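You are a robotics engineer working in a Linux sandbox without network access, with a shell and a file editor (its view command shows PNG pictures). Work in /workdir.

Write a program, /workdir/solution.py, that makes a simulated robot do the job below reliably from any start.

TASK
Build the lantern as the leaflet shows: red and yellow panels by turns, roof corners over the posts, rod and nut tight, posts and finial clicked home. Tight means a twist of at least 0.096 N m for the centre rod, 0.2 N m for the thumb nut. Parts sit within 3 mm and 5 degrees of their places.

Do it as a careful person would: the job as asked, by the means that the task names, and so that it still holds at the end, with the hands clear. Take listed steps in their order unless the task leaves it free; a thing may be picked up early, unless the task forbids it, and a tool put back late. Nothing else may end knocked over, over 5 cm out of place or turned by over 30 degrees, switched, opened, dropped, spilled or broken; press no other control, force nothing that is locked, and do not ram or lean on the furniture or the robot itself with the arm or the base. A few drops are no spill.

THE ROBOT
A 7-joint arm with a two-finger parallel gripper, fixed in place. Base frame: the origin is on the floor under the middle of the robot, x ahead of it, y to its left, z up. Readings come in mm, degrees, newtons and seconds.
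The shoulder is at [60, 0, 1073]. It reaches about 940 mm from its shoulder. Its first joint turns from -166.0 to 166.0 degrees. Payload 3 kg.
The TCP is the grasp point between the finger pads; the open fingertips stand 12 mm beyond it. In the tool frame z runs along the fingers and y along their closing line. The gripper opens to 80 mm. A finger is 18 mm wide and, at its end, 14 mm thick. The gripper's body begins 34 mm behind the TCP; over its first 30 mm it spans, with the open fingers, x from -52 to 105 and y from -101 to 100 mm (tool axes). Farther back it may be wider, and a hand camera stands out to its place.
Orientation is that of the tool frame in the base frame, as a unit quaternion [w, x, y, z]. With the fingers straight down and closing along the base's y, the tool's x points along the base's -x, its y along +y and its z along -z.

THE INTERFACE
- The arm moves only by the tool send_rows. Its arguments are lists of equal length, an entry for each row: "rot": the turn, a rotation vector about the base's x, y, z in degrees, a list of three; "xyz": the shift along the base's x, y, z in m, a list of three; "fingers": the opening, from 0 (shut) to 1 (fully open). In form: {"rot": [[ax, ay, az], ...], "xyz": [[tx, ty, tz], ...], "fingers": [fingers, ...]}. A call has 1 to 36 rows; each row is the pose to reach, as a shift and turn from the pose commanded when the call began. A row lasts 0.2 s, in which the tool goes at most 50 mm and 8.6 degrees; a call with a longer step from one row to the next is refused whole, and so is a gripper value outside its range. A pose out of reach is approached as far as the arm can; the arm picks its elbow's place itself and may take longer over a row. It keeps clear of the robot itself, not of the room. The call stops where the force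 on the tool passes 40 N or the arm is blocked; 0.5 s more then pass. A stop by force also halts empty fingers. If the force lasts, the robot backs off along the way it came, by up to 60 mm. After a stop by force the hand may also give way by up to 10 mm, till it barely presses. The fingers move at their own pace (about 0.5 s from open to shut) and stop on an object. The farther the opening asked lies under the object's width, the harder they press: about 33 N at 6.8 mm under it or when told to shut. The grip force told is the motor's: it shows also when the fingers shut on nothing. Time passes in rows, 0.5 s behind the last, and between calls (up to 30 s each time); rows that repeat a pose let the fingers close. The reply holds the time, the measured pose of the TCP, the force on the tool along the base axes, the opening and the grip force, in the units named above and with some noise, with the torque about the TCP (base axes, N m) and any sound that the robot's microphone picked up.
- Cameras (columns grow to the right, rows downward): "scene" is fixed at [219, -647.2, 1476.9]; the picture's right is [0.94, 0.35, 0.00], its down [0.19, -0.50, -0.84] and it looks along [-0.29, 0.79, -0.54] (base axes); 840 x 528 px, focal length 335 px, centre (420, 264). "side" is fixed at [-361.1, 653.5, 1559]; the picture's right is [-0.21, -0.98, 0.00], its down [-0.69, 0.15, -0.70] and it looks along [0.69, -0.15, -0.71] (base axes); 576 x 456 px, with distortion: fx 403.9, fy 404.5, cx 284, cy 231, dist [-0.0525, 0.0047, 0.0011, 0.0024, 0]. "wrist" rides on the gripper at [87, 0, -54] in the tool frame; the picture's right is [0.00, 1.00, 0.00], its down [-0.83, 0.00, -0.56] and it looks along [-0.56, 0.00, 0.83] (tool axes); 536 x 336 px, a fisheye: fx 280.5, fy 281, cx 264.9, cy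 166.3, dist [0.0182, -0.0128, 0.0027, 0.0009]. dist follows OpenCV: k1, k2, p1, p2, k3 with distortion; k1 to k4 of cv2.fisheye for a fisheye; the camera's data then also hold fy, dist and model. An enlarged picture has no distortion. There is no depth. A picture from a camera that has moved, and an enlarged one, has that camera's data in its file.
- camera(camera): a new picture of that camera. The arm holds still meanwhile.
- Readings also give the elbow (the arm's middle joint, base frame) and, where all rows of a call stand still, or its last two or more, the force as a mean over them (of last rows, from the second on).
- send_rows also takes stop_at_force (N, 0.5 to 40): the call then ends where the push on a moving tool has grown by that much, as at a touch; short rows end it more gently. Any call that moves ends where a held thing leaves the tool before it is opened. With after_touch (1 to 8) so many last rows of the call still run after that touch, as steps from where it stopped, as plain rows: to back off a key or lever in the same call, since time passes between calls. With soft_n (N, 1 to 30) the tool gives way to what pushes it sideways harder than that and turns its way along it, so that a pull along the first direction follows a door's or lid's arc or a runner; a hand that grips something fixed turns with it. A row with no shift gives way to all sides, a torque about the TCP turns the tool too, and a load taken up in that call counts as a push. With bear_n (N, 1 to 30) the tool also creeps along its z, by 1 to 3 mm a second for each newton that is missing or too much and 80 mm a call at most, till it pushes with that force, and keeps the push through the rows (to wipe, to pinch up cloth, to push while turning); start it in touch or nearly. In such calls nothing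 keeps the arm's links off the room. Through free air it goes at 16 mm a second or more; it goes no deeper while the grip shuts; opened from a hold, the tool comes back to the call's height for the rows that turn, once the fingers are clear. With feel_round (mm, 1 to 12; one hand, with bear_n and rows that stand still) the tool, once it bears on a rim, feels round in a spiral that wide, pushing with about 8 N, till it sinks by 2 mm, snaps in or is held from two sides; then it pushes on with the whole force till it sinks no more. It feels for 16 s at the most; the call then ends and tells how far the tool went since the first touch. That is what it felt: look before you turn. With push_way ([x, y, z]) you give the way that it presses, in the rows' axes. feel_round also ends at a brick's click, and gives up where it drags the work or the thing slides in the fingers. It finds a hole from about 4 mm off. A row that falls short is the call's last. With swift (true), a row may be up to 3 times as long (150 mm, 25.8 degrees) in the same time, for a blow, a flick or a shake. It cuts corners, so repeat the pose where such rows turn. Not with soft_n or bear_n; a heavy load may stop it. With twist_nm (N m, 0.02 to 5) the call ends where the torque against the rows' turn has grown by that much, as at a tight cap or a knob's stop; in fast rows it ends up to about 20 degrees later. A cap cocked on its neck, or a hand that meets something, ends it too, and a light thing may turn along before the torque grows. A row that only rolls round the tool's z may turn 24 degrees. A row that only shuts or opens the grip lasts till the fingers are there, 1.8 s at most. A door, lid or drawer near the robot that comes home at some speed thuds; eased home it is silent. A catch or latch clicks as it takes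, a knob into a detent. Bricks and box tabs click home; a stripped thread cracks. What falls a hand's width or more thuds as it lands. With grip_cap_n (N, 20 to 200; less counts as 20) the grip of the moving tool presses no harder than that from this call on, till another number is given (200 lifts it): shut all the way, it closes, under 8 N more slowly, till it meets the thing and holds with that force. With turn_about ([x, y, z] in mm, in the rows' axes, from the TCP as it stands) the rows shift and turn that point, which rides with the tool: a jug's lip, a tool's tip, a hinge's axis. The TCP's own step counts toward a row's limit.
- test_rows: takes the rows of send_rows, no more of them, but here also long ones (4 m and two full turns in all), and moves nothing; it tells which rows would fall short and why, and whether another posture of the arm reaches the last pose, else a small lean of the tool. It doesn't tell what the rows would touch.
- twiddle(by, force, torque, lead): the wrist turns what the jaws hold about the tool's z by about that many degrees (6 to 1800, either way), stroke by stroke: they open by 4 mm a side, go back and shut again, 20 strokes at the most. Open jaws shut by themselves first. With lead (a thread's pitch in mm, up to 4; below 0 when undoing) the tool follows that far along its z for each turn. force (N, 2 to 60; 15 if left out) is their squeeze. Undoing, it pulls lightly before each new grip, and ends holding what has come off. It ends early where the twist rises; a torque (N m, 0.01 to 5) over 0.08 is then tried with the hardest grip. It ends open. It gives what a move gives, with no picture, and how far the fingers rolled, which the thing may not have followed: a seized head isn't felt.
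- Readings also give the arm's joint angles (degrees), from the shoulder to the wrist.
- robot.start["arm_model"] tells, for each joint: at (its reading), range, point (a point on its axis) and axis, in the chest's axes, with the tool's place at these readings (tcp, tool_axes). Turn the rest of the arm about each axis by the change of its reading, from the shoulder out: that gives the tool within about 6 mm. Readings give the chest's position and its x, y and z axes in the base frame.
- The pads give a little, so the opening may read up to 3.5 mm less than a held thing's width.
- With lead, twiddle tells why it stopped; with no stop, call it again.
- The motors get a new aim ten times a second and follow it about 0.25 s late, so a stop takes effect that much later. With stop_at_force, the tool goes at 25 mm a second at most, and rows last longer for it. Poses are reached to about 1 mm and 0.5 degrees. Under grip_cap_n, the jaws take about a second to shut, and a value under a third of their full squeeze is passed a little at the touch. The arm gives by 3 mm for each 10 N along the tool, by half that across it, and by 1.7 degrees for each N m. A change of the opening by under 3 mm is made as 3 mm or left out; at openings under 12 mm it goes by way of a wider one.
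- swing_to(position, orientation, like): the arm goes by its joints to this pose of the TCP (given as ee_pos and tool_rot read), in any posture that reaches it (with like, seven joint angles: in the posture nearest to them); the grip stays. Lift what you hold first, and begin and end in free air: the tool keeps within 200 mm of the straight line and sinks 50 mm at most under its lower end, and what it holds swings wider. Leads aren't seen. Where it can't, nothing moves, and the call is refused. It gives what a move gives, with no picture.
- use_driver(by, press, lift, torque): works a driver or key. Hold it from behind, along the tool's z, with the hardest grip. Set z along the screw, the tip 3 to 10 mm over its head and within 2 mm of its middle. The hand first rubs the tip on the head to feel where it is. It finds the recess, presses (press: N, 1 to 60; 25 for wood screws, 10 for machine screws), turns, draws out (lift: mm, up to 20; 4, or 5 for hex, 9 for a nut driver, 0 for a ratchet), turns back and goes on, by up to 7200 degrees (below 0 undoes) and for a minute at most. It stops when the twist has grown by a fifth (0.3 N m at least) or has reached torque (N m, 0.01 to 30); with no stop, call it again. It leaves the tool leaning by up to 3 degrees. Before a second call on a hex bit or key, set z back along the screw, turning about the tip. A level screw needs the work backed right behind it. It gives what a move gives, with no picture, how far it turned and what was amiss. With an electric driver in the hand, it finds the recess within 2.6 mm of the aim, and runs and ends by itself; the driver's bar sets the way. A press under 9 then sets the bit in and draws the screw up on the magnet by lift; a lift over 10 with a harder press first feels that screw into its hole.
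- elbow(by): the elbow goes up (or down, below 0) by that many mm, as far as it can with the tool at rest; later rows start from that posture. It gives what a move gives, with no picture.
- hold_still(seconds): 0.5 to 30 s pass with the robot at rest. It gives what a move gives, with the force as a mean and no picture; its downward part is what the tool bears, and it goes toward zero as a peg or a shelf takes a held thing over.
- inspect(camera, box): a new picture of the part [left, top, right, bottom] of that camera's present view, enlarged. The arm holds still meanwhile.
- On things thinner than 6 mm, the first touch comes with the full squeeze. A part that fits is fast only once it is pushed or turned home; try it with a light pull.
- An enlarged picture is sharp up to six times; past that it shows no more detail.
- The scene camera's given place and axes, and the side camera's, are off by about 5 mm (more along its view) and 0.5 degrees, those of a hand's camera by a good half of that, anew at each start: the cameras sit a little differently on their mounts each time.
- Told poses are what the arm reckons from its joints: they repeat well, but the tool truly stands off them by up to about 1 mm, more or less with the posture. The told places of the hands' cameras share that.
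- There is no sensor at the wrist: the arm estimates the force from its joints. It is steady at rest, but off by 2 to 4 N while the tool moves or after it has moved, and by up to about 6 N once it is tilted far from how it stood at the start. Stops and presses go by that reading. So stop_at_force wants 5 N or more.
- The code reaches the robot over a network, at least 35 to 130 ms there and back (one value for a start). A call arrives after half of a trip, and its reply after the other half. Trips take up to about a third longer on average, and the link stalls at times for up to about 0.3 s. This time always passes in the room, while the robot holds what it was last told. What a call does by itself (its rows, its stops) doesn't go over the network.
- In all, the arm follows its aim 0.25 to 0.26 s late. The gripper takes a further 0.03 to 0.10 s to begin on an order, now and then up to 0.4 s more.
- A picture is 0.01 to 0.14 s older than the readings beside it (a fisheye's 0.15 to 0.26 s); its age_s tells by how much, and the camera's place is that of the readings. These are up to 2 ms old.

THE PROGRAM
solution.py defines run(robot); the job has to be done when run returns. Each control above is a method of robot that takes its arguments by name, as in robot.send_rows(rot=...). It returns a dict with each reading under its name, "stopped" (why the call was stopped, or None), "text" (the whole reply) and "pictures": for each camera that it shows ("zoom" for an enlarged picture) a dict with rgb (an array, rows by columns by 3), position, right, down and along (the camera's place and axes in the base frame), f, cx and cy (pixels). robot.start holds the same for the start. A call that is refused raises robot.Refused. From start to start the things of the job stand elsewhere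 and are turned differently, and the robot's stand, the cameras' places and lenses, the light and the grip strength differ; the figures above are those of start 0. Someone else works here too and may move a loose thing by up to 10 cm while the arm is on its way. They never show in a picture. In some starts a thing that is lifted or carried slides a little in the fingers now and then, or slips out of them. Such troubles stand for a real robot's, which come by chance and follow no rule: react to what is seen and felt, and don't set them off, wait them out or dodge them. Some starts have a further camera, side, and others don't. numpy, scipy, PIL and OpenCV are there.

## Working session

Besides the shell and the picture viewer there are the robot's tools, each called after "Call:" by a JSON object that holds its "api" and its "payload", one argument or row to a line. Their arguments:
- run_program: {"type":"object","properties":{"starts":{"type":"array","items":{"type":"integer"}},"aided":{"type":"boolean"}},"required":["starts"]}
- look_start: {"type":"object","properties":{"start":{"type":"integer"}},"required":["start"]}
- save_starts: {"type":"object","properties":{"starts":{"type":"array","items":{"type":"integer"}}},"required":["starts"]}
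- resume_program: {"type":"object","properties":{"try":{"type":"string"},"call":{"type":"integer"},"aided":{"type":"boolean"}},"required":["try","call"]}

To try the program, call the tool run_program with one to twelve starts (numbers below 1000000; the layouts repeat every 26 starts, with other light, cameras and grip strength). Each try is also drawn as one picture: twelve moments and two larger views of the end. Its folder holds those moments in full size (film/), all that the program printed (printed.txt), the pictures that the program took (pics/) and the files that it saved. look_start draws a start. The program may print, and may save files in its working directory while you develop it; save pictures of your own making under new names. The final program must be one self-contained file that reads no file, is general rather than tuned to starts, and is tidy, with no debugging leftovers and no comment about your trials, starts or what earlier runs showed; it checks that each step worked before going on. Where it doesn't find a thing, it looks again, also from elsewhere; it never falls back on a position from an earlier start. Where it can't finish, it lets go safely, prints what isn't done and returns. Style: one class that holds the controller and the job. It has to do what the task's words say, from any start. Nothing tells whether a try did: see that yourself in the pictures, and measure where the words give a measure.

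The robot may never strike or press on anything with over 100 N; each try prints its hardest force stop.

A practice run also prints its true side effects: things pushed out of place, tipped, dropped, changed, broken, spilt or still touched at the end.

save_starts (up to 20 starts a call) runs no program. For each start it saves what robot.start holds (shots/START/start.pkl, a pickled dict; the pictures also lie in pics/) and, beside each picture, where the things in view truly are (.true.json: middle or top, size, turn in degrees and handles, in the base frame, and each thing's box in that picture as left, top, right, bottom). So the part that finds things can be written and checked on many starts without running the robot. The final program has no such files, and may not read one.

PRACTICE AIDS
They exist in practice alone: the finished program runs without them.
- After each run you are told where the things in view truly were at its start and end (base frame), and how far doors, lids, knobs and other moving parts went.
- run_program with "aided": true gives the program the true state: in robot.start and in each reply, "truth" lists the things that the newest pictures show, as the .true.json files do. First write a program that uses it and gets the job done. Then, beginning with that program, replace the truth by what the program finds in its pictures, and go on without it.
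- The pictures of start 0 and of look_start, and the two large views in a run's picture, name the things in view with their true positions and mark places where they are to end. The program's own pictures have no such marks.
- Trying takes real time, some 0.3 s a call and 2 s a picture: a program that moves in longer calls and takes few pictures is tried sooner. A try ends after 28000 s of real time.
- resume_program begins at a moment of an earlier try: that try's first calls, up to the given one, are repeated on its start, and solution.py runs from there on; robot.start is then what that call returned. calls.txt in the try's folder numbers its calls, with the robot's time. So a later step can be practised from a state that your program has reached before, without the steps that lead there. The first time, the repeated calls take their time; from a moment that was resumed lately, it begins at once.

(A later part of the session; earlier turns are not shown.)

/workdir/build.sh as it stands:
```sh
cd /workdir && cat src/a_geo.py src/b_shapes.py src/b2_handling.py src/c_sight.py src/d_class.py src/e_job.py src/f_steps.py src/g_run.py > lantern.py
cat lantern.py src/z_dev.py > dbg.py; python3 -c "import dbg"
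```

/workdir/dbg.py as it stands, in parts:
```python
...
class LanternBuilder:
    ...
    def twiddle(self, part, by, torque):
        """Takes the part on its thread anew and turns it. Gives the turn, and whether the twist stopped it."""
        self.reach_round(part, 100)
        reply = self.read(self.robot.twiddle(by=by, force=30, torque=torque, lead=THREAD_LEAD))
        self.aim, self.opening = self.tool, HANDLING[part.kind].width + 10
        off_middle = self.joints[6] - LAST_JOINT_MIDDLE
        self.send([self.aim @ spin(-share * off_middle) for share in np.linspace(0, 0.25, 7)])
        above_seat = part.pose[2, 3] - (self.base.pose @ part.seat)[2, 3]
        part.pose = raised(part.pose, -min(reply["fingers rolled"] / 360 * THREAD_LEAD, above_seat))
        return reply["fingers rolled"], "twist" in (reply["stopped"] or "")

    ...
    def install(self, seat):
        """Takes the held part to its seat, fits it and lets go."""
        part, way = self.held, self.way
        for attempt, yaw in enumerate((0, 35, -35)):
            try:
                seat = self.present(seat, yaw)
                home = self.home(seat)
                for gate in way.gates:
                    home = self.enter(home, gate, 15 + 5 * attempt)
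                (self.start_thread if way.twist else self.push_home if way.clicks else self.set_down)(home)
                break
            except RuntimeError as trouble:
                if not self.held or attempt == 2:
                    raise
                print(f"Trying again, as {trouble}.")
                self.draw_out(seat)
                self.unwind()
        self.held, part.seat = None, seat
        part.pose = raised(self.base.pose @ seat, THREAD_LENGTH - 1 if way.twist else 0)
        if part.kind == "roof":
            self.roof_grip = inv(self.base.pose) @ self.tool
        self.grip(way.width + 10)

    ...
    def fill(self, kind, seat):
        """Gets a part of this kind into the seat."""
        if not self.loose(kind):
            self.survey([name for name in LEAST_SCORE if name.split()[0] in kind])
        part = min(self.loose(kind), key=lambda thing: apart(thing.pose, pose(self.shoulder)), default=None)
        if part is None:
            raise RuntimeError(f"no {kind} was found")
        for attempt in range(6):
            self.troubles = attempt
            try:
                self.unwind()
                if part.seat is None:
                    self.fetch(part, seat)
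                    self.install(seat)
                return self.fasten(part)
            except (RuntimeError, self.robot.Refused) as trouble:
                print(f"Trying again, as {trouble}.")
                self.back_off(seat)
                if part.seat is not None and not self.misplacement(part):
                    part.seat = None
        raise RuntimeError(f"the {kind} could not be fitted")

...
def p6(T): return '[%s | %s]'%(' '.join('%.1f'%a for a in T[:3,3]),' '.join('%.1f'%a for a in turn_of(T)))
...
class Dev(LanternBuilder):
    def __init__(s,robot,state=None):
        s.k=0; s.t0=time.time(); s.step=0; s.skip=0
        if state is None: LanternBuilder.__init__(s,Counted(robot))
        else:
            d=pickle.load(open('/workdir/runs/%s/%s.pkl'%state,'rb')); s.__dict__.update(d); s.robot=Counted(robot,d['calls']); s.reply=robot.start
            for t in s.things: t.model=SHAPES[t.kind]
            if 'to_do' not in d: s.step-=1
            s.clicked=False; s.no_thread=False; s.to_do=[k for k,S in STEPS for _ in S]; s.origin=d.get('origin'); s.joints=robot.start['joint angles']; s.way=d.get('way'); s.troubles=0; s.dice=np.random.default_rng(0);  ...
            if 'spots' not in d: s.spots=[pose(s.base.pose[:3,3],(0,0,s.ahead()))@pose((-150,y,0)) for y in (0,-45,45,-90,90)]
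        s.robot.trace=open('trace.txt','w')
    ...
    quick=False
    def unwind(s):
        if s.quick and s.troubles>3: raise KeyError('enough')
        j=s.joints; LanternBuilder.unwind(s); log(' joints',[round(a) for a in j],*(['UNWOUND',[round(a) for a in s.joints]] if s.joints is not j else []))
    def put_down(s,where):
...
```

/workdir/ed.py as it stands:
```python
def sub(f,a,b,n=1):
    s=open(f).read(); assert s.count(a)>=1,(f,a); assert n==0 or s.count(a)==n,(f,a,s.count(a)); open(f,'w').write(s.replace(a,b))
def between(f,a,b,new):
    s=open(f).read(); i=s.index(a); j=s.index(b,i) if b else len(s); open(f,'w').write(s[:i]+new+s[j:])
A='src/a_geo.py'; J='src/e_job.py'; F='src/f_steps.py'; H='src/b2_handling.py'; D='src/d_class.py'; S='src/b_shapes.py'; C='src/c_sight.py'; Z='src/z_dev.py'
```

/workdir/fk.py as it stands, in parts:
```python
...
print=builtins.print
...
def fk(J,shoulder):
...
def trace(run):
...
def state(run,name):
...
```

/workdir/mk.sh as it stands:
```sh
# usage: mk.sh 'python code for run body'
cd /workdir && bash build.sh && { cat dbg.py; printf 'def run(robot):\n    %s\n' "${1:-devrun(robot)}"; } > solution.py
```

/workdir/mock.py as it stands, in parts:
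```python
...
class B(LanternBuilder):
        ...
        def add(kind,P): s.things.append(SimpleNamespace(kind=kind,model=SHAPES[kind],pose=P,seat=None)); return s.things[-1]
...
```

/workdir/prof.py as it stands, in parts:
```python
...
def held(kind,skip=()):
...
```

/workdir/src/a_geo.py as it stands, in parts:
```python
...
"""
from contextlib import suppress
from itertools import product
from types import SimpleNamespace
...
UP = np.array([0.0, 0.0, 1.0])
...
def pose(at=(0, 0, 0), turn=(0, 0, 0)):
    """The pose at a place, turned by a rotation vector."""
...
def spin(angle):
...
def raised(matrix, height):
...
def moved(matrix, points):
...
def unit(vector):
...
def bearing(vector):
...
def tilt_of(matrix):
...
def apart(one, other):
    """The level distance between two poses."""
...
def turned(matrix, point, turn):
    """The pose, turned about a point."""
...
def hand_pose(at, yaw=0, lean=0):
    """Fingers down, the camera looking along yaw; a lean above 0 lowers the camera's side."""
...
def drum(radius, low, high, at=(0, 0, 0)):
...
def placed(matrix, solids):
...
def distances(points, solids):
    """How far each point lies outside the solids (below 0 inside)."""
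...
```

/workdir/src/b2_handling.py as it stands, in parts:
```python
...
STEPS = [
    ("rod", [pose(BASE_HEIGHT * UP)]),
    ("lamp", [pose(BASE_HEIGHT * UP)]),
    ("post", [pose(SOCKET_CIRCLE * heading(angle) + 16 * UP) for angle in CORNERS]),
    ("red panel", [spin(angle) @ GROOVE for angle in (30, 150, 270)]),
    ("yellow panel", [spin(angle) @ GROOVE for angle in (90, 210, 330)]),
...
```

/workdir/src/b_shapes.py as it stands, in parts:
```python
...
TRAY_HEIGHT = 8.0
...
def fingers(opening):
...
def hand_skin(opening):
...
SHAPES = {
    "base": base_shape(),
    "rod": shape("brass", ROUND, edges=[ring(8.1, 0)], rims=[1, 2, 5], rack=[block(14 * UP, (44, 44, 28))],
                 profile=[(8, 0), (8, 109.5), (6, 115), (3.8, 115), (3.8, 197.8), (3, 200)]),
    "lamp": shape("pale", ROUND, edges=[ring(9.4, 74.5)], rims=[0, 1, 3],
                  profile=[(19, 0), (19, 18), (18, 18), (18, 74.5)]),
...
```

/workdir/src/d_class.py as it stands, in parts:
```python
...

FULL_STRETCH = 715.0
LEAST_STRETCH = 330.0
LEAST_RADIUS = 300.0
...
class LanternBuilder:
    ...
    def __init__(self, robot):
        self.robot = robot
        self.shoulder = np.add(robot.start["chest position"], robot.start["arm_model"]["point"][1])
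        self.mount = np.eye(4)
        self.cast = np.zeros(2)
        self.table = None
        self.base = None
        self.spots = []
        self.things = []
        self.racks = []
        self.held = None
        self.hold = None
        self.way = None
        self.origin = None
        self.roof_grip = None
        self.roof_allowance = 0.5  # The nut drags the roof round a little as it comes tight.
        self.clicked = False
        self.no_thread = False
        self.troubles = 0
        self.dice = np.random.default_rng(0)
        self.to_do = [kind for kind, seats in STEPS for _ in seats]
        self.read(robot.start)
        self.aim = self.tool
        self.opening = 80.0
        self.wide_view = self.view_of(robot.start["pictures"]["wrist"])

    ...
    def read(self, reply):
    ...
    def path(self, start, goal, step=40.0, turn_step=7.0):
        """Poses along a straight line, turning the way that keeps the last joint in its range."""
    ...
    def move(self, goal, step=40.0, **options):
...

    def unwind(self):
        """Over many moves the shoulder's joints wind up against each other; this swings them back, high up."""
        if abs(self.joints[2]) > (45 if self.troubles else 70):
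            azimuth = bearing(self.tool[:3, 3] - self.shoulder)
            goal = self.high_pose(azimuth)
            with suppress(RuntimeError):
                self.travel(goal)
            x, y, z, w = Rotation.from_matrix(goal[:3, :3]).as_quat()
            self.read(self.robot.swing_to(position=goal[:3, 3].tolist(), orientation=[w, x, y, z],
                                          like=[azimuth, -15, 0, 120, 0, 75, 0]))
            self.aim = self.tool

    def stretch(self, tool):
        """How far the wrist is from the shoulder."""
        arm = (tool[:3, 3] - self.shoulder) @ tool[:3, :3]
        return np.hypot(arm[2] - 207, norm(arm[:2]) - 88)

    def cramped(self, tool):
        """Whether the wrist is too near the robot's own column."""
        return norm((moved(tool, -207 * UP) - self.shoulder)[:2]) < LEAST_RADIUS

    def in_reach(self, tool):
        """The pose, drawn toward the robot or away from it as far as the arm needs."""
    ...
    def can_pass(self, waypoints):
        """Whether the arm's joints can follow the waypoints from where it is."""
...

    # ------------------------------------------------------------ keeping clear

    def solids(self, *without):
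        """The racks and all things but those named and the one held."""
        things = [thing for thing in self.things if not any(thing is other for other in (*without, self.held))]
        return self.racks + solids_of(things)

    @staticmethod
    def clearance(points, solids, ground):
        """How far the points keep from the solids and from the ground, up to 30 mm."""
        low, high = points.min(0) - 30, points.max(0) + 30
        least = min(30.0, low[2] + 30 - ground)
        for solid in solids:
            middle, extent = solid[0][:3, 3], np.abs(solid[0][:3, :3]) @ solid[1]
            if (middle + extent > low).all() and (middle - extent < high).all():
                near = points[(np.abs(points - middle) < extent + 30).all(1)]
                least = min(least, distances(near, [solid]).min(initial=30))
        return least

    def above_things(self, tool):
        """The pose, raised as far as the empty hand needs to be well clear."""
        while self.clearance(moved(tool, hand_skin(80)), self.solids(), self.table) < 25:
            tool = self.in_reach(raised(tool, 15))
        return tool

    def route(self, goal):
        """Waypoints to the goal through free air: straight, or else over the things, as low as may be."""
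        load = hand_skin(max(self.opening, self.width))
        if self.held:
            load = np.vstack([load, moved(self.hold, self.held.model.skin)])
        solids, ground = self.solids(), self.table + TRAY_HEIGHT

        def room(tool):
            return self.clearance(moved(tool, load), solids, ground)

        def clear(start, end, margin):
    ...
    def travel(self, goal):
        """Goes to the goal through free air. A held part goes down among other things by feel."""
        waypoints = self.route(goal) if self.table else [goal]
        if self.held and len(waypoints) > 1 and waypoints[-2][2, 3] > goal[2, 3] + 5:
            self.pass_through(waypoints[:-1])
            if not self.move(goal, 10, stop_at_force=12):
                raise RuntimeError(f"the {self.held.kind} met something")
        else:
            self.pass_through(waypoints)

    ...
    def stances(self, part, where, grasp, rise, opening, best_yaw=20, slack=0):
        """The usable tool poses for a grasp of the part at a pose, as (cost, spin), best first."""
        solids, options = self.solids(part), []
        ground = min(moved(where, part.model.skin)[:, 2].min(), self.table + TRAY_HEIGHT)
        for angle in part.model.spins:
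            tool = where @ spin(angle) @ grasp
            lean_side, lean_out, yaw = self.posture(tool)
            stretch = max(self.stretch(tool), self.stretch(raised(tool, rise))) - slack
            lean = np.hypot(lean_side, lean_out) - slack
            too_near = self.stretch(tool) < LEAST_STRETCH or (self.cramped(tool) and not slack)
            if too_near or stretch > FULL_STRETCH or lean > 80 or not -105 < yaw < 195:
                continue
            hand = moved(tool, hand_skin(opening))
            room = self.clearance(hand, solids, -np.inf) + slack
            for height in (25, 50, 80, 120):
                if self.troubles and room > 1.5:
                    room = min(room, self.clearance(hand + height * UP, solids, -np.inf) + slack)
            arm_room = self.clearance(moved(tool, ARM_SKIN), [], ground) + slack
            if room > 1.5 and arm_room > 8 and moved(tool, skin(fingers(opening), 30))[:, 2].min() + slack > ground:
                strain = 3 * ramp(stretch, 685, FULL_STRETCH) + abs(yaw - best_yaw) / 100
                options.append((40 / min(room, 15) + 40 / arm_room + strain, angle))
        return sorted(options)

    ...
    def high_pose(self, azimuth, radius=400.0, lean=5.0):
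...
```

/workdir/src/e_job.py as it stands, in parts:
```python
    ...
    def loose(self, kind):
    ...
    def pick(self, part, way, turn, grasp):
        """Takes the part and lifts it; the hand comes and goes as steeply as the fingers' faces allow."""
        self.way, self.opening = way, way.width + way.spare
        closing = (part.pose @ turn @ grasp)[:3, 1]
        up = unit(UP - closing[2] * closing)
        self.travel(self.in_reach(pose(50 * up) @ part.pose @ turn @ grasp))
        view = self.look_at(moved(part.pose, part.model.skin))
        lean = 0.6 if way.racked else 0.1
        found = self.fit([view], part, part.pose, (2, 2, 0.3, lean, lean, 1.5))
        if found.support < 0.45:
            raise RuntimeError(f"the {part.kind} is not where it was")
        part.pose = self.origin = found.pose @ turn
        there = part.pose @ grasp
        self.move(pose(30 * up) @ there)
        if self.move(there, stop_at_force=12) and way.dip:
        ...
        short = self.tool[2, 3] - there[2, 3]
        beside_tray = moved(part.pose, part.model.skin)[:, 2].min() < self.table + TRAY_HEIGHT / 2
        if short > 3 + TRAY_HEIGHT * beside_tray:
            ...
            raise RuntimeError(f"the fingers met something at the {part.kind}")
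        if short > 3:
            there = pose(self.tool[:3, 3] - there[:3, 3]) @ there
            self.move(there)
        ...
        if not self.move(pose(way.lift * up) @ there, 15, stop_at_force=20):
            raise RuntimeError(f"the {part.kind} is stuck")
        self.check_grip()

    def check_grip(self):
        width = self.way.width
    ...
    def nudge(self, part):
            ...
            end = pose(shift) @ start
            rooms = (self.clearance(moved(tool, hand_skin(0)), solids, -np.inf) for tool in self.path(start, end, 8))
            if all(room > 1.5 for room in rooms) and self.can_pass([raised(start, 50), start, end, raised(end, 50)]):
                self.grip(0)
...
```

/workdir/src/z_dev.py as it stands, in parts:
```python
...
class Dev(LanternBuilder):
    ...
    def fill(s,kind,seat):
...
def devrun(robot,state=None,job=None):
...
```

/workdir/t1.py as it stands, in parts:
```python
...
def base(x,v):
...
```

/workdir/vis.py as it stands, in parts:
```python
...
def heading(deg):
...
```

```bash
cd /workdir && cat > t25.py <<'EOF'
from fk import *
def forearm(b,tool):
    arm=moved(tool,-207*UP)-b.shoulder; r=min(b.stretch(tool),FULL_STRETCH)
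    bend=np.degrees(np.arccos(np.clip((r*r+393**2-327**2)/(2*r*393),-1,1)))+12
    return pose(turn=bend*unit(np.cross(UP,arm)))[:3,:3]@unit(arm)
rows=[]
for run in sorted(glob.glob('runs/050_*')+glob.glob('runs/049_*')+glob.glob('runs/044_*')):
    b=state(run,'end'); seen=set()
    for n,(p,J) in trace(run).items():
        key=tuple(np.array(J)//8)
        if key in seen or p[2]>b.table+150: continue
        seen.add(key); T,P,X=fk(J,b.shoulder); x=unit(np.cross(X[5],T[:3,2]))@T[:3,:3]; f=forearm(b,T)@T[:3,:3]
        rows.append((np.degrees(np.arccos(f[2])),abs((bearing(x)-bearing(-f)+180)%360-180),J[5]))
rows=np.array(rows)
for lo,hi in ((0,15),(15,25),(25,35),(35,45),(45,60),(60,90),(90,180)):
    r=rows[(rows[:,0]>=lo)&(rows[:,0]<hi)]; print(lo,hi,len(r),np.percentile(r[:,1],[50,80,95,100]).round(),(r[:,2]<0).sum())
EOF
python3 t25.py; sed -n 1,24p src/b_shapes.py; grep -n "^def hand_pose" -A6 src/*.py; grep -n "^def skin" -A14 src/a_geo.py; cat mock2.py | head -40
```

```text
0 15 138 [ 29.  77. 152. 176.] 53
15 25 188 [ 16.  33. 107. 178.] 11
25 35 241 [ 12.  28.  59. 111.] 2
35 45 201 [  9.  23.  66. 114.] 13
45 60 181 [ 8. 14. 29. 60.] 0
60 90 225 [  8.  16.  59. 126.] 6
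90 180 36 [ 6. 12. 18. 21.] 0
# ---------------------------------------------------------------- the hand and the parts

BASE_HEIGHT = 34.0
TRAY_HEIGHT = 8.0
SOCKET_CIRCLE = 78.0
GROOVE_CIRCLE = 67.55
CORNERS = range(0, 360, 60)
ROW = np.array([(0, y, 0) for y in range(-125, 126, 50)], float)

PALM = [block((0, 0, -49), (38, 202, 26)), block((0, 0, -88), (48, 202, 54)),
        block((-41, 0, -66), (24, 40, 36)), block((92, 0, -69), (26, 28, 24), (0, -34, 0)),
        block((55, 0, -85), (62, 12, 10), (0, -24, 0))]
ARM_SKIN = np.vstack([skin(PALM, 6), skin([block((0, 0, -135), (76, 190, 40)), drum(50, -270, -115)], 14)])


def fingers(opening):
    return [solid for side in (-1, 1) for solid in (
        block((0, side * (opening / 2 + 7.3), 1), (18, 14.6, 21)),
        block((0, side * (opening / 2 + 13), -23), (21, 26, 28)))]


def hand_skin(opening):
    return np.vstack([ARM_SKIN, skin(fingers(opening), 5)])

src/a_geo.py:72:def hand_pose(at, yaw=0, lean=0):
src/a_geo.py-73-    """Fingers down, the camera looking along yaw; a lean above 0 lowers the camera's side."""
src/a_geo.py-74-    return pose(at, (0, 0, yaw)) @ pose(turn=(0, 180 - lean, 0))
src/a_geo.py-75-
src/a_geo.py-76-
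src/a_geo.py-77-def grid(radius, step):
src/a_geo.py-78-    """Level points that fill a circle round the origin."""
125:def skin(solids, pitch):
126-    """Points spread over the faces of the solids."""
127-    points = []
128-    for frame, half, is_round in solids:
129-        steps = [np.linspace(-1, 1, int(2 * h / pitch) + 2) for h in half]
130-        mesh = np.stack(np.meshgrid(*steps), -1).reshape(-1, 3)
131-        mesh = mesh[np.abs(mesh).max(1) == 1]
132-        if is_round:
133-            mesh[:, :2] /= np.maximum(norm(mesh[:, :2], axis=1, keepdims=True), 1)
134-        points.append(moved(frame, mesh * half))
135-    return np.vstack(points)
136-
137-
138-def hidden(eye, points, solids):
139-    """Which points lie behind the solids, seen from the eye."""
from mock import *
class R(B):
    def best_match(s,part,*a): return SimpleNamespace(pose=part.pose,score=1)
    def locate(s,part): pass
    def pick(s,part,way,*a):
        W=[r.way for r in RESCUES[part.kind]]+[FACE_TO_RIM.way]
        s.ways+='H' if way is HANDLING[part.kind] else str([w is way for w in W].index(True)); B.pick(s,part,way,*a)
    def nudge(s,part):
        try: B.nudge(s,part); s.ways+='N'
        except RuntimeError: pickle.dump(dict(k=s.k,part=part,things=s.things,racks=s.racks,spots=s.spots),open('v/nw_%d_%d.pkl'%(s.k,len(s.out)),'wb')); raise
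    def put_down(s,where):
        part=s.held; B.put_down(s,where)
        if part.kind=='nut':
            t=tilt_of(where); c=moved(where,part.model.middle); a=bearing(where[:3,2]); c[2]=moved(where,part.model.skin)[:,2].min()+(14.4 if t>60 else 6.25)
            part.pose=pose(c,(0,0,a))@pose(turn=(0,90 if t>60 else 0,0))@pose(-part.model.middle)
    def fill(s,kind,seat):
        s.now=kind; part=min(s.loose(kind),key=lambda t:apart(t.pose,pose(s.shoulder))); P=part.pose; rng=s.rng
        if kind=='nut':
            s.ways=''; s.no_thread=True; s.troubles=1; s.aim=s.tool=s.robot.T=s.high_pose(s.ahead())
            try: s.fetch(part,seat); s.out.append('flip:'+s.ways)
            except RuntimeError as e: s.out.append('flip:%s!%s'%(s.ways,e))
            s.held=None; s.opening=60; part.pose=P
        if kind in RESCUES and (kind in('rod','lamp','finial','nut') or rng.random()<0.5):
            for rep in range(2 if kind in('rod','lamp') else 1):
                while 1:
                    u=rng.random(); c=(1-u)*P[:3,3]+u*s.base.pose[:3,3]+rng.normal(0,60,3); loc=moved(inv(s.spots[0]),c); c[2]=740+8*(abs(loc[1])>130)
                    part.pose=pose(c,(0,0,rng.uniform(0,360)))@tilted_rests(kind,90,90*(rng.random()<0.75))[0]
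                    if -40<loc[0]<290 and s.clearance(moved(part.pose,part.model.skin),s.solids(part),-np.inf)>0.5: break
                s.troubles=1; s.ways=''; s.aim=s.tool=s.robot.T=s.high_pose(s.ahead()); t=time.time(); where=(loc[:2].round(),round((bearing(part.pose[:3,2])-s.ahead())%360))
                try: s.fetch(part,seat); s.out.append('%s:%s'%(kind[:3],s.ways))
                except RuntimeError as e: s.out.append('%s:%s!(%s %s %s)'%(kind[:3],s.ways,str(e)[:18],*where))
                s.held=None; s.opening=60
        part.seat=seat; part.pose=s.base.pose@seat
for k in map(int,sys.argv[1:]):
    t=time.time(); r=Robot(k); b=R(r); b.k=k; r.b=b; b.seen={}; b.notes=[]; b.out=[]; b.rng=np.random.default_rng(k); b.rise=lambda h:None
    b.build(); print(k,sum('!' in o for o in b.out),len(b.out),*[o for o in b.out if len(o.split(':')[1])>2 and o[4:] not in('10H','21H')],'room',r.worst['-room'][:2],'%.0fs'%(time.time()-t),flush=True)
```

```bash
cd /workdir && cp -r src src_050 && (python3 mock2.py 0 3 7 11 > m1.txt 2>&1 & python3 mock2.py 14 18 20 23 > m2.txt 2>&1; wait); cat m1.txt m2.txt | cut -d' ' -f1-3 | tr '\n' ';'; python3 - <<'EOF'
from ed import *
between(D,'    def unwind(self):','    def stretch(self, tool):','''    def climb(self, height):
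        """Goes straight up toward a height, leaning the fingers outward where the wrist needs it."""
        for _ in range(int((height - self.aim[2, 3]) / 50)):
            across = heading(bearing(self.aim[:3, 3] - self.shoulder) - 90)
            leaning = (turned(self.aim, self.aim[:3, 3], lean * across) for lean in (0, 8, 16, 24))
            steps = (self.in_reach(raised(tool, 50)) for tool in leaning)
            step = next((step for step in steps if self.can_pass([step])), None)
            if step is None:
                return
            self.move(step, 15, stop_at_force=12)

    def unwind(self, thoroughly=True):
        """Over many moves the joints wind up against each other; this swings them back, high up."""
        _, _, upper_arm, _, forearm, wrist, _ = self.joints
        if abs(upper_arm) > 70 or thoroughly and (abs(upper_arm) > 45 or abs(forearm) > 75 or wrist < 0):
            azimuth = bearing(self.tool[:3, 3] - self.shoulder)
            goal = self.high_pose(azimuth)
            if self.can_pass(self.route(goal)):
                self.travel(goal)
            else:
                self.climb(goal[2, 3])
            x, y, z, w = Rotation.from_matrix(goal[:3, :3]).as_quat()
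            self.read(self.robot.swing_to(position=goal[:3, 3].tolist(), orientation=[w, x, y, z],
                                          like=[azimuth, -15, 0, 120, 0, 75, 0]))
            self.aim = self.tool

''')
sub(F,'''                self.unwind()
                if part.seat is None:''','''                self.unwind(thoroughly=attempt > 0)
                if part.seat is None:''')
sub(F,'''        for attempt in range(6):
            self.troubles = attempt''','''        self.felt = []
        for attempt in range(8):
            self.troubles = attempt''')
sub(D,'''        self.racks = []
''','''        self.racks = []
        self.felt = []
''')
between(D,'    @staticmethod\n    def clearance','    def above_things','''    @staticmethod
    def clearance(points, solids, ground=-np.inf, most=30.0):
        """How far the points keep from the solids and from the ground, up to a limit."""
        low, high = points.min(0) - most, points.max(0) + most
        least = min(most, low[2] + most - ground)
        for solid in solids:
            middle, extent = solid[0][:3, 3], np.abs(solid[0][:3, :3]) @ solid[1]
            if (middle + extent > low).all() and (middle - extent < high).all():
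                near = points[(np.abs(points - middle) < extent + most).all(1)]
                least = min(least, distances(near, [solid]).min(initial=most))
        return least

    def wrist_room(self, tool, solids):
        """How far the wrist keeps from the solids. It stands out from the tool's axis toward the raised elbow."""
        arm, span = moved(tool, -WRIST_HEIGHT * UP) - self.shoulder, min(self.stretch(tool), FULL_STRETCH)
        slope = np.degrees(np.arccos((span ** 2 + FOREARM ** 2 - UPPER_ARM ** 2) / (2 * span * FOREARM))) + 12
        forearm = moved(pose(turn=slope * unit(np.cross(UP, arm))), arm) @ tool[:3, :3]
        centres = moved(tool @ spin(bearing(-forearm)), WRIST_BALLS)
        return self.clearance(centres, solids, most=30 + WRIST_RADIUS) - WRIST_RADIUS

''')
sub(D,'np.hypot(arm[2] - 207, norm(arm[:2]) - 88)','np.hypot(arm[2] - WRIST_HEIGHT, norm(arm[:2]) - WRIST_OFFSET)')
sub(D,'moved(tool, -207 * UP)','moved(tool, -WRIST_HEIGHT * UP)')
sub(D,'FULL_STRETCH = 715.0\n','UPPER_ARM = 327.0\nFOREARM = 393.0\nFULL_STRETCH = 715.0\n')
sub(S,'''drum(50, -270, -115)], 14)])
''','''drum(50, -270, -115)], 14)])
WRIST_HEIGHT = 207.0
WRIST_OFFSET = 88.0
WRIST_RADIUS = 52.0
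WRIST_BALLS = np.vstack([moved(spin(angle), [(WRIST_OFFSET, y, -WRIST_HEIGHT) for y in (0, 70)])
                         for angle in (-20, 20)])
''')
sub(D,'''            return self.clearance(moved(tool, load), solids, ground)
''','''            return min(self.clearance(moved(tool, load), solids, ground), self.wrist_room(tool, solids))
''')
sub(D,'''            room = self.clearance(hand, solids, -np.inf) + slack
''','''            room = min(self.clearance(hand, solids), self.wrist_room(tool, solids)) + slack
''')
sub(D,'''                options.append((40 / min(room, 15) + 40 / arm_room + strain, angle))''','''                doubt = 6 - self.clearance(hand, self.felt, most=12) / 2
                options.append((40 / min(room, 15) + 40 / arm_room + strain + doubt, angle))''')
sub(D,'''        """Goes to the goal through free air. A held part goes down among other things by feel."""''','''        """Goes to the goal through free air. With a part, or after trouble, it goes down among the things by feel."""''')
sub(D,'if self.held and len(waypoints) > 1','if (self.held or self.troubles) and len(waypoints) > 1')
sub(D,'''raise RuntimeError(f"the {self.held.kind} met something")''','''raise RuntimeError(f"the {self.held.kind if self.held else 'hand'} met something")''')
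between(J,'        beside_tray =','        if short > 3:\n','''        if short > 3 + TRAY_HEIGHT * bool(self.felt):
            self.felt += placed(there, fingers(self.opening)[::2])
            self.move(pose(30 * up) @ there)
            raise RuntimeError(f"the fingers met something at the {part.kind}")
''')
sub(J,'''        """Takes the part and lifts it; the hand comes and goes as steeply as the fingers' faces allow."""''','''        """Takes the part and lifts it; the hand comes and goes as steeply as the fingers' faces allow.
        Where the fingers land on a low edge beside it time and again, they take it from that height."""''')
sub(J,'''            raise RuntimeError(f"the {part.kind} is stuck")
        self.check_grip()
''','''            raise RuntimeError(f"the {part.kind} is stuck")
        self.check_grip()
        self.felt = []
''')
sub(J,'''            rooms = (self.clearance(moved(tool, hand_skin(0)), solids, -np.inf) for tool in self.path(start, end, 8))
''','''            rooms = (min(self.clearance(moved(tool, hand_skin(0)), solids), self.wrist_room(tool, solids))
                     for tool in self.path(start, end, 8) + self.path(end, raised(end, 150), 20))
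''')
for f in (D,J): sub(f,', -np.inf)',')',0)
sub(A,'from contextlib import suppress\n','')
sub(Z,'''    def unwind(s):''','''    def unwind(s,thoroughly=True):''')
sub(Z,'LanternBuilder.unwind(s);','LanternBuilder.unwind(s,thoroughly);')
sub(Z,"s.clicked=False; s.no_thread=False;","s.clicked=False; s.felt=[]; s.no_thread=False;")
sub(Z,"for t in s.things: t.model=SHAPES[t.kind]","for t in s.things: t.model=SHAPES.get(t.kind,t.model)")
EOF
grep -n suppress src/*.py; bash build.sh; grep -n "def unwind\|unwind" mock.py; (python3 mock2.py 0 3 7 11 > m1.txt 2>&1 & python3 mock2.py 14 18 20 23 > m2.txt 2>&1; wait); echo; cat m1.txt m2.txt | cut -c1-330
```

```text
Still running in the background as job /tmp/bash_jobs.1000/78b8f9e02b3a (pid 3557).
```

```bash
cd /workdir && cat /tmp/bash_jobs.1000/78b8f9e02b3a/stdout /tmp/bash_jobs.1000/78b8f9e02b3a/stderr | cut -c1-330; ps aux | grep mock2 | head -3 | cut -c1-150; cat m1.txt m2.txt | cut -c1-330; nproc; env | grep -i thread
```

```text
0 1 14;3 1 13;7 0 8;11 1 17;14 3 16;18 1 12;20 2 14;23 2 13;src/z_dev.py:5:np.set_printoptions(precision=2,suppress=True,linewidth=200)
agent     3805  0.0  0.0   4320  2684 ?        S    22:11   0:00 grep mock2
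0 1 14 pos:NN!(the arm finds no w [246. 448.] 245) flip:10H room (33, 'red panel') 213s
3 1 13 flip:10H nut:N!(the arm finds no w [  84. -156.] 157) room (23, 'nut') 169s
14 3 16 yel:!(the arm finds no w [  21. -165.] 4) yel:!(the arm finds no w [ -15. -207.] 224) flip:10H nut:!(the arm finds no w [55. 31.] 168) room (23, 'nut') 143s
18 1 12 flip:10H nut:NNN!(the arm finds no w [  91. -136.] 53) room (23, 'nut') 207s
2
```

```bash
cd /workdir && cat m1.txt m2.txt | cut -d' ' -f1-3 | tr '\n' ';'; echo; cat m1.txt m2.txt | grep -o "[a-z]*:[0-9N]*![^)]*)" | tr '\n' ';'; cat > t26.py <<'EOF'
from fk import *
b=state('runs/050_start95','step10'); b.felt=[]; b.troubles=1
p=[t for t in b.things if t.kind=='junk'][0]; p.kind='red panel'; p.model=SHAPES[p.kind]
L=inv(b.base.pose)@p.pose; print('\n',p6(L),tilt_of(L),moved(L,[(x,0,z) for x in(-28,28) for z in (0,132)]).round())
for slack in (0,2):
  for x in (-20,-10,0,10,20):
    for h in (126,132,110):
        ok=[lean for lean in range(-70,71,10) if b.stances(p,p.pose,hand_pose((x,0,h),0,lean),30,4+11,slack=slack)]
        if ok: print(slack,x,h,ok)
EOF
python3 t26.py
```

```text
0 1 14;3 1 13;7 0 8;11 2 17;14 3 16;18 1 12;20 2 14;23 2 13;
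pos:NN!(the arm finds no w [246. 448.] 245);nut:N!(the arm finds no w [  84. -156.] 157);pos:N!(the arm finds no w [269. 383.] 136);yel:!(the arm finds no w [ 229. -115.] 46);yel:!(the arm finds no w [  21. -165.] 4);yel:!(the arm finds no w [ -15. -207.] 224);nut:!(the arm finds no w [55. 31.] 168);nut:NNN!(the arm finds no w [  91. -136.] 53);red:!(the arm finds no w [ 230. -113.] 207);red:N!(the arm finds no w [ 186. -109.] 191);rod:N!(the arm finds no w [225. 382.] 267);red:N!(the arm finds no w [ 213. -118.] 53);
 [40.5 -29.4 139.6 | -138.7 21.9 2.8] 140.36574143870317 [[ 14. -22. 143.]
 [ 22.  62.  42.]
 [ 67. -37. 136.]
 [ 76.  47.  34.]]
```

```bash
cd /workdir && cat >> src/z_dev.py <<'EOF'

def again(robot,*states):
    """Resumes at whichever saved state matches, and has another go at the part that was given up."""
    st=min(states,key=lambda st:norm(pickle.load(open('/workdir/runs/%s/%s.pkl'%st[:2],'rb'))['tool'][:3,3]-robot.start['ee_pos']))
    def job(b):
        kind=st[2]; junk=[t for t in b.things if t.kind=='junk']
        if junk:
            for t in b.loose(kind): t.kind='other'
            junk[0].kind=kind; junk[0].model=SHAPES[kind]
        seat=[S for S in dict(STEPS)[kind] if not any(t.kind==kind and t.seat is not None and apart(t.seat,S)<5 for t in b.things)][0]
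        b.fill(kind,seat)
    devrun(robot,st[:2],job)
EOF
bash mk.sh 'again(robot,("050_start96","step07","post"),("050_start94","step04","post"),("050_start93","step10","red panel"),("050_start100","end","nut"))'; grep -h "saved step07" runs/050_start96/log.txt | cut -c1-30;  grep -h "saved step04" runs/050_start94/log.txt | cut -c1-30; grep -h "saved step10" runs/050_start93/log.txt | cut -c1-30; grep -h "saved end" runs/050_start100/log.txt | cut -c1-30
```

```text
== saved step07 call 261 real 
== saved step04 call 280 real 
== saved step10 call 383 real 
== saved end call 754 real 246
```

Call:
{"api": "resume_program", "payload": {
  "try": "050_start96",
  "call": 261,
  "aided": true
}}

```text
start 96: the program ran to its end; ended at 1119 s after 167 calls; force stops 0; side effects: none; picture: runs/051_start96/film.png
truly, at the start (base frame, mm): lantern base middle [483.0, 450.0, 763.0], turned 133.0 degrees; red panel middle [587.0, 274.0, 814.0], turned -134.0 degrees; yellow panel middle [694.0, 169.0, 814.0], turned -134.0 degrees; red panel middle [623.0, 239.0, 814.0], turned -134.0 degrees; yellow panel middle [730.0, 134.0, 814.0], turned -134.0 degrees; red panel middle [658.0, 204.0, 814.0], turned -134.0 degrees; yellow panel middle [766.0, 99.0, 814.0], turned -134.0 degrees; tube lamp middle [688.0, 69.0, 785.0], turned 163.0 degrees; spoked top frame middle [528.0, 122.0, 760.0], turned -44.0 degrees; lantern roof middle [199.0, 482.0, 772.0], turned 36.0 degrees; centre rod middle [134.0, 651.0, 848.0], turned 45.0 degrees; thumb nut middle [577.0, -11.0, 754.0], turned -44.0 degrees; roof finial middle [60.0, 576.0, 764.0], turned 45.0 degrees; corner post middle [187.0, 718.0, 820.0], turned 45.0 degrees; corner post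 middle [223.0, 682.0, 820.0], turned 45.0 degrees; corner post middle [258.0, 647.0, 820.0], turned 45.0 degrees
truly, at the end (base frame, mm): lantern base middle [483.0, 450.0, 763.0], turned 133.0 degrees; red panel middle [587.0, 274.0, 814.0], turned -134.0 degrees; yellow panel middle [694.0, 169.0, 814.0], turned -134.0 degrees; red panel middle [623.0, 239.0, 814.0], turned -134.0 degrees; yellow panel middle [730.0, 134.0, 814.0], turned -134.0 degrees; red panel middle [658.0, 204.0, 814.0], turned -134.0 degrees; yellow panel middle [766.0, 99.0, 814.0], turned -134.0 degrees; tube lamp middle [481.0, 451.0, 811.0], turned 176.0 degrees; spoked top frame middle [528.0, 122.0, 760.0], turned -44.0 degrees; lantern roof middle [199.0, 482.0, 772.0], turned 36.0 degrees; centre rod middle [483.0, 450.0, 874.0], turned 121.0 degrees; thumb nut middle [577.0, -11.0, 754.0], turned -44.0 degrees; roof finial middle [60.0, 576.0, 764.0], turned 45.0 degrees; corner post middle [187.0, 718.0, 820.0], turned 45.0 degrees; corner post middle [223.0, 682.0, 820.0], turned 45.0 degrees; corner post middle [406.0, 433.0, 828.0], turned 59.0 degrees
Trying again, as the arm did not get through.
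Trying again, as the arm did not get through.
Trying again, as the arm did not get through.
DONE
step 7 real 426 s sim 1118.8
```

Call:
{"api": "resume_program", "payload": {
  "try": "050_start94",
  "call": 280,
  "aided": true
}}

```text
start 94: the program ran to its end; ended at 1476 s after 82 calls; force stops 2, the hardest at 40 N; side effects: none; picture: runs/052_start94/film.png
truly, at the start (base frame, mm): lantern base middle [517.0, 425.0, 763.0], turned -39.0 degrees; red panel middle [675.0, 357.0, 814.0], turned -135.0 degrees; yellow panel middle [781.0, 251.0, 814.0], turned -135.0 degrees; red panel middle [711.0, 322.0, 814.0], turned -135.0 degrees; yellow panel middle [817.0, 215.0, 814.0], turned -135.0 degrees; red panel middle [746.0, 286.0, 814.0], turned -135.0 degrees; yellow panel middle [852.0, 180.0, 814.0], turned -135.0 degrees; tube lamp middle [788.0, 145.0, 785.0], turned -148.0 degrees; spoked top frame middle [615.0, 205.0, 760.0], turned -45.0 degrees; lantern roof middle [294.0, 563.0, 772.0], turned -48.0 degrees; centre rod middle [209.0, 727.0, 848.0], turned 46.0 degrees; thumb nut middle [719.0, 76.0, 754.0], turned -65.0 degrees; roof finial middle [102.0, 617.0, 759.0], turned 63.0 degrees; corner post middle [261.0, 795.0, 820.0], turned 46.0 degrees; corner post middle [297.0, 760.0, 820.0], turned 46.0 degrees; corner post middle [333.0, 725.0, 820.0], turned 46.0 degrees
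truly, at the end (base frame, mm): lantern base middle [518.0, 422.0, 763.0], turned -43.0 degrees; red panel middle [675.0, 357.0, 814.0], turned -135.0 degrees; yellow panel middle [781.0, 251.0, 814.0], turned -135.0 degrees; red panel middle [711.0, 322.0, 814.0], turned -135.0 degrees; yellow panel middle [817.0, 216.0, 814.0], turned -135.0 degrees; red panel middle [746.0, 286.0, 814.0], turned -135.0 degrees; yellow panel middle [852.0, 180.0, 814.0], turned -135.0 degrees; tube lamp middle [518.0, 423.0, 811.0], turned 39.0 degrees; spoked top frame middle [616.0, 204.0, 760.0], turned -45.0 degrees; lantern roof middle [294.0, 563.0, 772.0], turned -48.0 degrees; centre rod middle [518.0, 422.0, 874.0], turned 118.0 degrees; thumb nut middle [719.0, 76.0, 754.0], turned -65.0 degrees; roof finial middle [100.0, 618.0, 759.0], turned 115.0 degrees; corner post middle [261.0, 795.0, 820.0], turned 46.0 degrees; corner post middle [297.0, 760.0, 820.0], turned 46.0 degrees; corner post middle [333.0, 725.0, 820.0], turned 46.0 degrees
Trying again, as the arm finds no way to take the post.
Trying again, as the arm finds no way to take the post.
Trying again, as the arm finds no way to take the post.
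Trying again, as the arm finds no way to take the post.
Trying again, as the arm finds no way to take the post.
Trying again, as the arm finds no way to take the post.
Trying again, as the arm finds no way to take the post.
Trying again, as the arm finds no way to take the post.
ution.py", line 2035, in job
    b.fill(kind,seat)
    ~~~~~~^^^^^^^^^^^
  File "solution.py", line 1937, in fill
    s.save('step%02d'%(s.step+1)); s.step+=1; log('--- step',s.step,kind,'at',p6(seat)); LanternBuilder.fill(s,kind,seat)
                                                                                         ~~~~~~~~~~~~~~~~~~~^^^^^^^^^^^^^
  File "solution.py", line 1762, in fill
    raise RuntimeError(f"the {kind} could not be fitted")
RuntimeError: the post could not be fitted

step 4 real 584 s sim 1476.2
```

Call:
{"api": "resume_program", "payload": {
  "try": "050_start93",
  "call": 383,
  "aided": true
}}

```text
start 93: the program ran to its end; ended at 1183 s after 96 calls; force stops 0; side effects: none; picture: runs/053_start93/film.png
truly, at the start (base frame, mm): lantern base middle [426.0, 506.0, 763.0], turned -104.0 degrees; red panel middle [565.0, 384.0, 814.0], turned -124.0 degrees; yellow panel middle [690.0, 300.0, 814.0], turned -124.0 degrees; red panel middle [607.0, 356.0, 814.0], turned -124.0 degrees; yellow panel middle [731.0, 272.0, 814.0], turned -124.0 degrees; red panel middle [648.0, 328.0, 814.0], turned -124.0 degrees; yellow panel middle [773.0, 244.0, 814.0], turned -124.0 degrees; tube lamp middle [674.0, 197.0, 785.0], turned 36.0 degrees; spoked top frame middle [535.0, 223.0, 760.0], turned -34.0 degrees; lantern roof middle [163.0, 601.0, 772.0], turned -45.0 degrees; centre rod middle [99.0, 757.0, 848.0], turned 45.0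 degrees; thumb nut middle [638.0, 144.0, 754.0], turned -69.0 degrees; roof finial middle [25.0, 682.0, 764.0], turned 45.0 degrees; corner post middle [152.0, 824.0, 820.0], turned 45.0 degrees; corner post middle [188.0, 788.0, 820.0], turned 45.0 degrees; corner post middle [223.0, 753.0, 820.0], turned 45.0 degrees
truly, at the end (base frame, mm): lantern base middle [426.0, 506.0, 763.0], turned -104.0 degrees; red panel middle [473.0, 554.0, 822.0], turned -44.0 degrees; yellow panel middle [690.0, 300.0, 814.0], turned -124.0 degrees; red panel middle [607.0, 356.0, 814.0], turned -124.0 degrees; yellow panel middle [731.0, 272.0, 814.0], turned -124.0 degrees; red panel middle [648.0, 328.0, 814.0], turned -124.0 degrees; yellow panel middle [773.0, 244.0, 814.0], turned -124.0 degrees; tube lamp middle [426.0, 505.0, 811.0], turned 66.0 degrees; spoked top frame middle [535.0, 223.0, 760.0], turned -34.0 degrees; lantern roof middle [162.0, 601.0, 772.0], turned -45.0 degrees; centre rod middle [426.0, 506.0, 874.0], turned 125.0 degrees; thumb nut middle [638.0, 144.0, 754.0], turned -69.0 degrees; roof finial middle [24.0, 682.0, 764.0], turned 45.0 degrees; corner post middle [407.0, 430.0, 828.0], turned 13.0 degrees; corner post middle [351.0, 485.0, 828.0], turned 13.0 degrees; corner post middle [482.0, 451.0, 828.0], turned 28.0 degrees
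Trying again, as it found no way there; nothing moved.
Trying again, as the arm did not get through.
DONE
step 10 real 280 s sim 1182.7
```

Call:
{"api": "resume_program", "payload": {
  "try": "050_start100",
  "call": 754,
  "aided": true
}}

```text
start 100: the program ran to its end; ended at 2185 s after 154 calls; force stops 0; side effects: none; picture: runs/054_start100/film.png
truly, at the start (base frame, mm): lantern base middle [451.0, 398.0, 763.0], turned -56.0 degrees; red panel middle [640.0, 322.0, 814.0], turned -135.0 degrees; yellow panel middle [746.0, 216.0, 814.0], turned -135.0 degrees; red panel middle [675.0, 286.0, 814.0], turned -135.0 degrees; yellow panel middle [781.0, 180.0, 814.0], turned -135.0 degrees; red panel middle [711.0, 251.0, 814.0], turned -135.0 degrees; yellow panel middle [817.0, 145.0, 814.0], turned -135.0 degrees; tube lamp middle [751.0, 93.0, 785.0], turned -137.0 degrees; spoked top frame middle [580.0, 170.0, 760.0], turned -45.0 degrees; lantern roof middle [233.0, 530.0, 772.0], turned -45.0 degrees; centre rod middle [170.0, 686.0, 848.0], turned 45.0 degrees; thumb nut middle [669.0, 82.0, 754.0], turned 13.0 degrees; roof finial middle [103.0, 606.0, 759.0], turned -142.0 degrees; corner post middle [223.0, 753.0, 820.0], turned 45.0 degrees; corner post middle [258.0, 718.0, 820.0], turned 45.0 degrees; corner post middle [294.0, 682.0, 820.0], turned 45.0 degrees
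truly, at the end (base frame, mm): lantern base middle [452.0, 398.0, 763.0], turned -57.0 degrees; red panel middle [509.0, 434.0, 822.0], turned -58.0 degrees; yellow panel middle [449.0, 465.0, 822.0], turned -177.0 degrees; red panel middle [392.0, 428.0, 822.0], turned -118.0 degrees; yellow panel middle [512.0, 366.0, 822.0], turned -118.0 degrees; red panel middle [455.0, 331.0, 822.0], turned -178.0 degrees; yellow panel middle [395.0, 361.0, 822.0], turned -58.0 degrees; tube lamp middle [451.0, 397.0, 811.0], turned -104.0 degrees; spoked top frame middle [452.0, 398.0, 896.0], turned 123.0 degrees; lantern roof middle [451.0, 397.0, 925.0], turned -61.0 degrees; centre rod middle [452.0, 398.0, 875.0], turned 120.0 degrees; thumb nut middle [452.0, 398.0, 955.0], turned 54.0 degrees; roof finial middle [100.0, 609.0, 759.0], turned 152.0 degrees; corner post middle [416.0, 328.0, 828.0], turned 1.0 degrees; corner post middle [374.0, 394.0, 828.0], turned 2.0 degrees; corner post middle [494.0, 332.0, 828.0], turned 32.0 degrees
Trying again, as the fingers met something at the nut.
Trying again, as the roof has turned with the nut.
DONE
step 18 real 1025 s sim 2184.9
```

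```bash
cd /workdir; for r in 051_start96 053_start93; do echo == $r; grep -v "^ fit\|^ search\|NONE\|would fall short\|saved\|changed by as much" runs/$r/log.txt | sed 's/ (1 is at the shoulder)//; s/out of reach, approached as far as the arm can/OOR/' | cut -c1-150 | head -24; done; head -8 runs/053_start93/trace.txt | cut -c1-110; grep -c leant runs/05[1-4]*/log.txt; grep "ROOF TURN\|twiddle {" runs/054_start100/log.txt | sed "s/'force': 30, //; s/, 'lead': 1.25//; s/the twist at the wrist.*/TW/; s/twiddle //; s/fingers rolled//" | cut -c1-100
```

```text
== 051_start96
--- step 7 post at [-78.0 0.0 16.0 | 0.0 0.0 0.0]
 joints [42, 21, 3, 119, 164, -32, -195]
 joints [42, 21, 3, 119, 164, -32, -195] UNWOUND [37, -32, 1, 137, 1, 71, -1]
 plan post 0 pick [-21. -16. 127.] 347 tests 1 7.3s
   #285 send_rows {}: OOR: row 18 (row 18: joint 6, 7 at its end; short by 4.0 mm and 4.0 degrees)
!! Trying again, as the arm did not get through.
   #287 send_rows {}: OOR: row 2 (row 2: joint 6, 7 at its end; short by 14.0 mm and 1.0 degrees)
 joints [43, 29, 19, 135, 99, -33, -209] UNWOUND [39, -32, 1, 137, 1, 70, 0]
 plan post 0 pick [-21. -16. 127.] 347 tests 1 7.4s
   #316 send_rows {}: OOR: row 18 (row 18: joint 6, 7 at its end; short by 3.0 mm and 4.0 degrees)
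!! Trying again, as the arm did not get through.
   #318 send_rows {}: OOR: row 2 (row 2: joint 6, 7 at its end; short by 14.0 mm and 1.0 degrees)
 joints [44, 29, 17, 135, 100, -33, -210] UNWOUND [39, -32, 1, 137, 0, 70, 0]
 plan post 0 pick [-21. -16. -53.] 347 tests 1 7.5s
 picked #345 w 13.9 g 45
   #346 send_rows {}: OOR: row 6 (row 6: joint 5, 6 at its end; short by 7.0 mm and 6.0 degrees)
!! Trying again, as the arm did not get through.
 put down #351 [516.0 262.3 747.1 | -10.1 -89.6 -10.1] [-21. -15. -54.]
 joints [81, 27, -22, 127, 143, -25, -72] UNWOUND [41, -32, 0, 137, 0, 70, 0]
 plan post 0 pick [-21. -16. 128.] 346 tests 1 8.4s
 picked #382 w 13.9 g 45
 put down #388 [445.5 278.9 739.5 | 0.0 0.0 91.8] [ 55. -31.  62.]
 joints [69, 21, -57, 147, 97, 77, -155] UNWOUND [31, -32, 0, 137, 0, 70, 0]
 plan post H pick [ 5. -9. 26.] 356 tests 1 2.2s
== 053_start93
--- step 10 red panel at [58.5 33.8 16.0 | 0.0 0.0 120.0]
 joints [34, 21, 11, 118, 165, -32, -145]
   #395 send_rows {'stop_at_force': 12}: OOR: row 4 (row 4: joint 6 at its end; short by 5.0 mm and 0.0 degrees)
!! Trying again, as it found no way there; nothing moved.
   #401 send_rows {}: OOR: row 2 (row 2: joint 3, 6 at its end; short by 14.0 mm and 1.0 degrees)
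 joints [-112, 17, 164, 126, 150, -33, -129] UNWOUND [39, -32, 1, 137, 1, 70, -1]
 plan red panel 1 pick [ -8. -15. -10.] 345 tests 3 0.4s
 picked #418 w 54.7 g 34
 put down #426 [374.3 357.4 739.2 | -0.0 -0.0 -125.9] [ 75.  17. -77.]
 joints [58, 47, -42, 110, 72, 115, 17]
 plan red panel H pick [ -2.  24. 186.] 491 tests 1 0.2s
 picked #441 w 4.0 g 34
   #443 send_rows {}: OOR: row 1 (row 1: joint 1 at its end; short by 6.0 mm and 6.0 degrees)
!! Trying again, as the arm did not get through.
 joints [164, -35, -93, 96, -29, 101, -70] UNWOUND [50, -32, 1, 137, 1, 70, 0]
 put [24. -3. 84.] 597
 entered #473 gate 15 at [-1.  0.] calls 17 12.3>17.6 12.3>17.7 12.3>12.5
 lows 4.0>3.6 -4.5>-0.5 -0.5>-0.5
!! DONE
387 send_rows t970.4 [406.3, 292.8, 940.4] w67.7 g0 F[-0.1, 1.7, -0.8] J[28, 11, 19, 124, 162, -30, -141] {'st
390 send_rows t973.5 [405.9, 293.3, 990.2] w67.7 g0 F[1.6, 2.0, 0.9] J[16, 2, 29, 127, 165, -27, -143] {'stop_
393 send_rows t978.5 [406.0, 293.7, 1040.4] w67.7 g0 F[0.6, 0.6, 0.0] J[-71, 14, 127, 134, 133, -30, -110] {'s
395 send_rows t981.1 [405.8, 293.1, 1085.3] w67.7 g0 F[1.0, 1.5, 1.1] J[-107, 10, 156, 126, 157, -33, -136] {'
398 send_rows t984.3 [405.6, 293.5, 1135.7] w67.7 g0 F[1.7, 2.8, -0.8] J[-105, 18, 159, 128, 145, -33, -124] {
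400 send_rows t985.9 [405.5, 293.5, 1135.6] w67.7 g0 F[1.7, 2.8, -0.9] J[-105, 18, 159, 128, 145, -33, -124] 
401 send_rows t986.9 [405.8, 293.5, 1146.8] w67.7 g0 F[1.1, 0.2, 1.6] J[-112, 17, 164, 126, 150, -33, -129] 
403 swing_to t996.1 [364.9, 258.7, 1169.5] w67.7 g0 F[1.3, 2.0, 0.5] J[39, -32, 1, 137, 1, 70, -1] {'position'
runs/051_start96/log.txt:0
runs/052_start94/log.txt:0
runs/053_start93/log.txt:0
runs/054_start100/log.txt:0
 ROOF TURN 0.4 true 0.0
   #838 {'by': 1800, 'torque': 0.07}: : 921.0 / strokes: 8
   #842 {'by': 1800, 'torque': 0.07}: : 889.0 / strokes: 7 / stopped: TW
   #845 {'by': 150, 'torque': 0.30000000000000004}: : 134.0 / strokes: 3 / stopped: TW
   #848 {'by': 150, 'torque': 0.30000000000000004}: : 12.0 / strokes: 2 / stopped: TW
 ROOF TURN 4.8 true 4.0
 ROOF TURN 4.9 true 4.0
 ROOF TURN -6.1 true -6.0
 ROOF TURN -2.0 true -2.0
   #893 {'by': 1800, 'torque': 0.07}: : 93.0 / strokes: 3 / stopped: TW
   #896 {'by': 1800, 'torque': 0.07}: : 2.0 / strokes: 2 / stopped: TW
   #899 {'by': 150, 'torque': 0.30000000000000004}: : 85.0 / strokes: 3 / stopped: TW
   #902 {'by': 150, 'torque': 0.30000000000000004}: : 21.0 / strokes: 2 / stopped: TW
 ROOF TURN -4.0 true -4.0
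```

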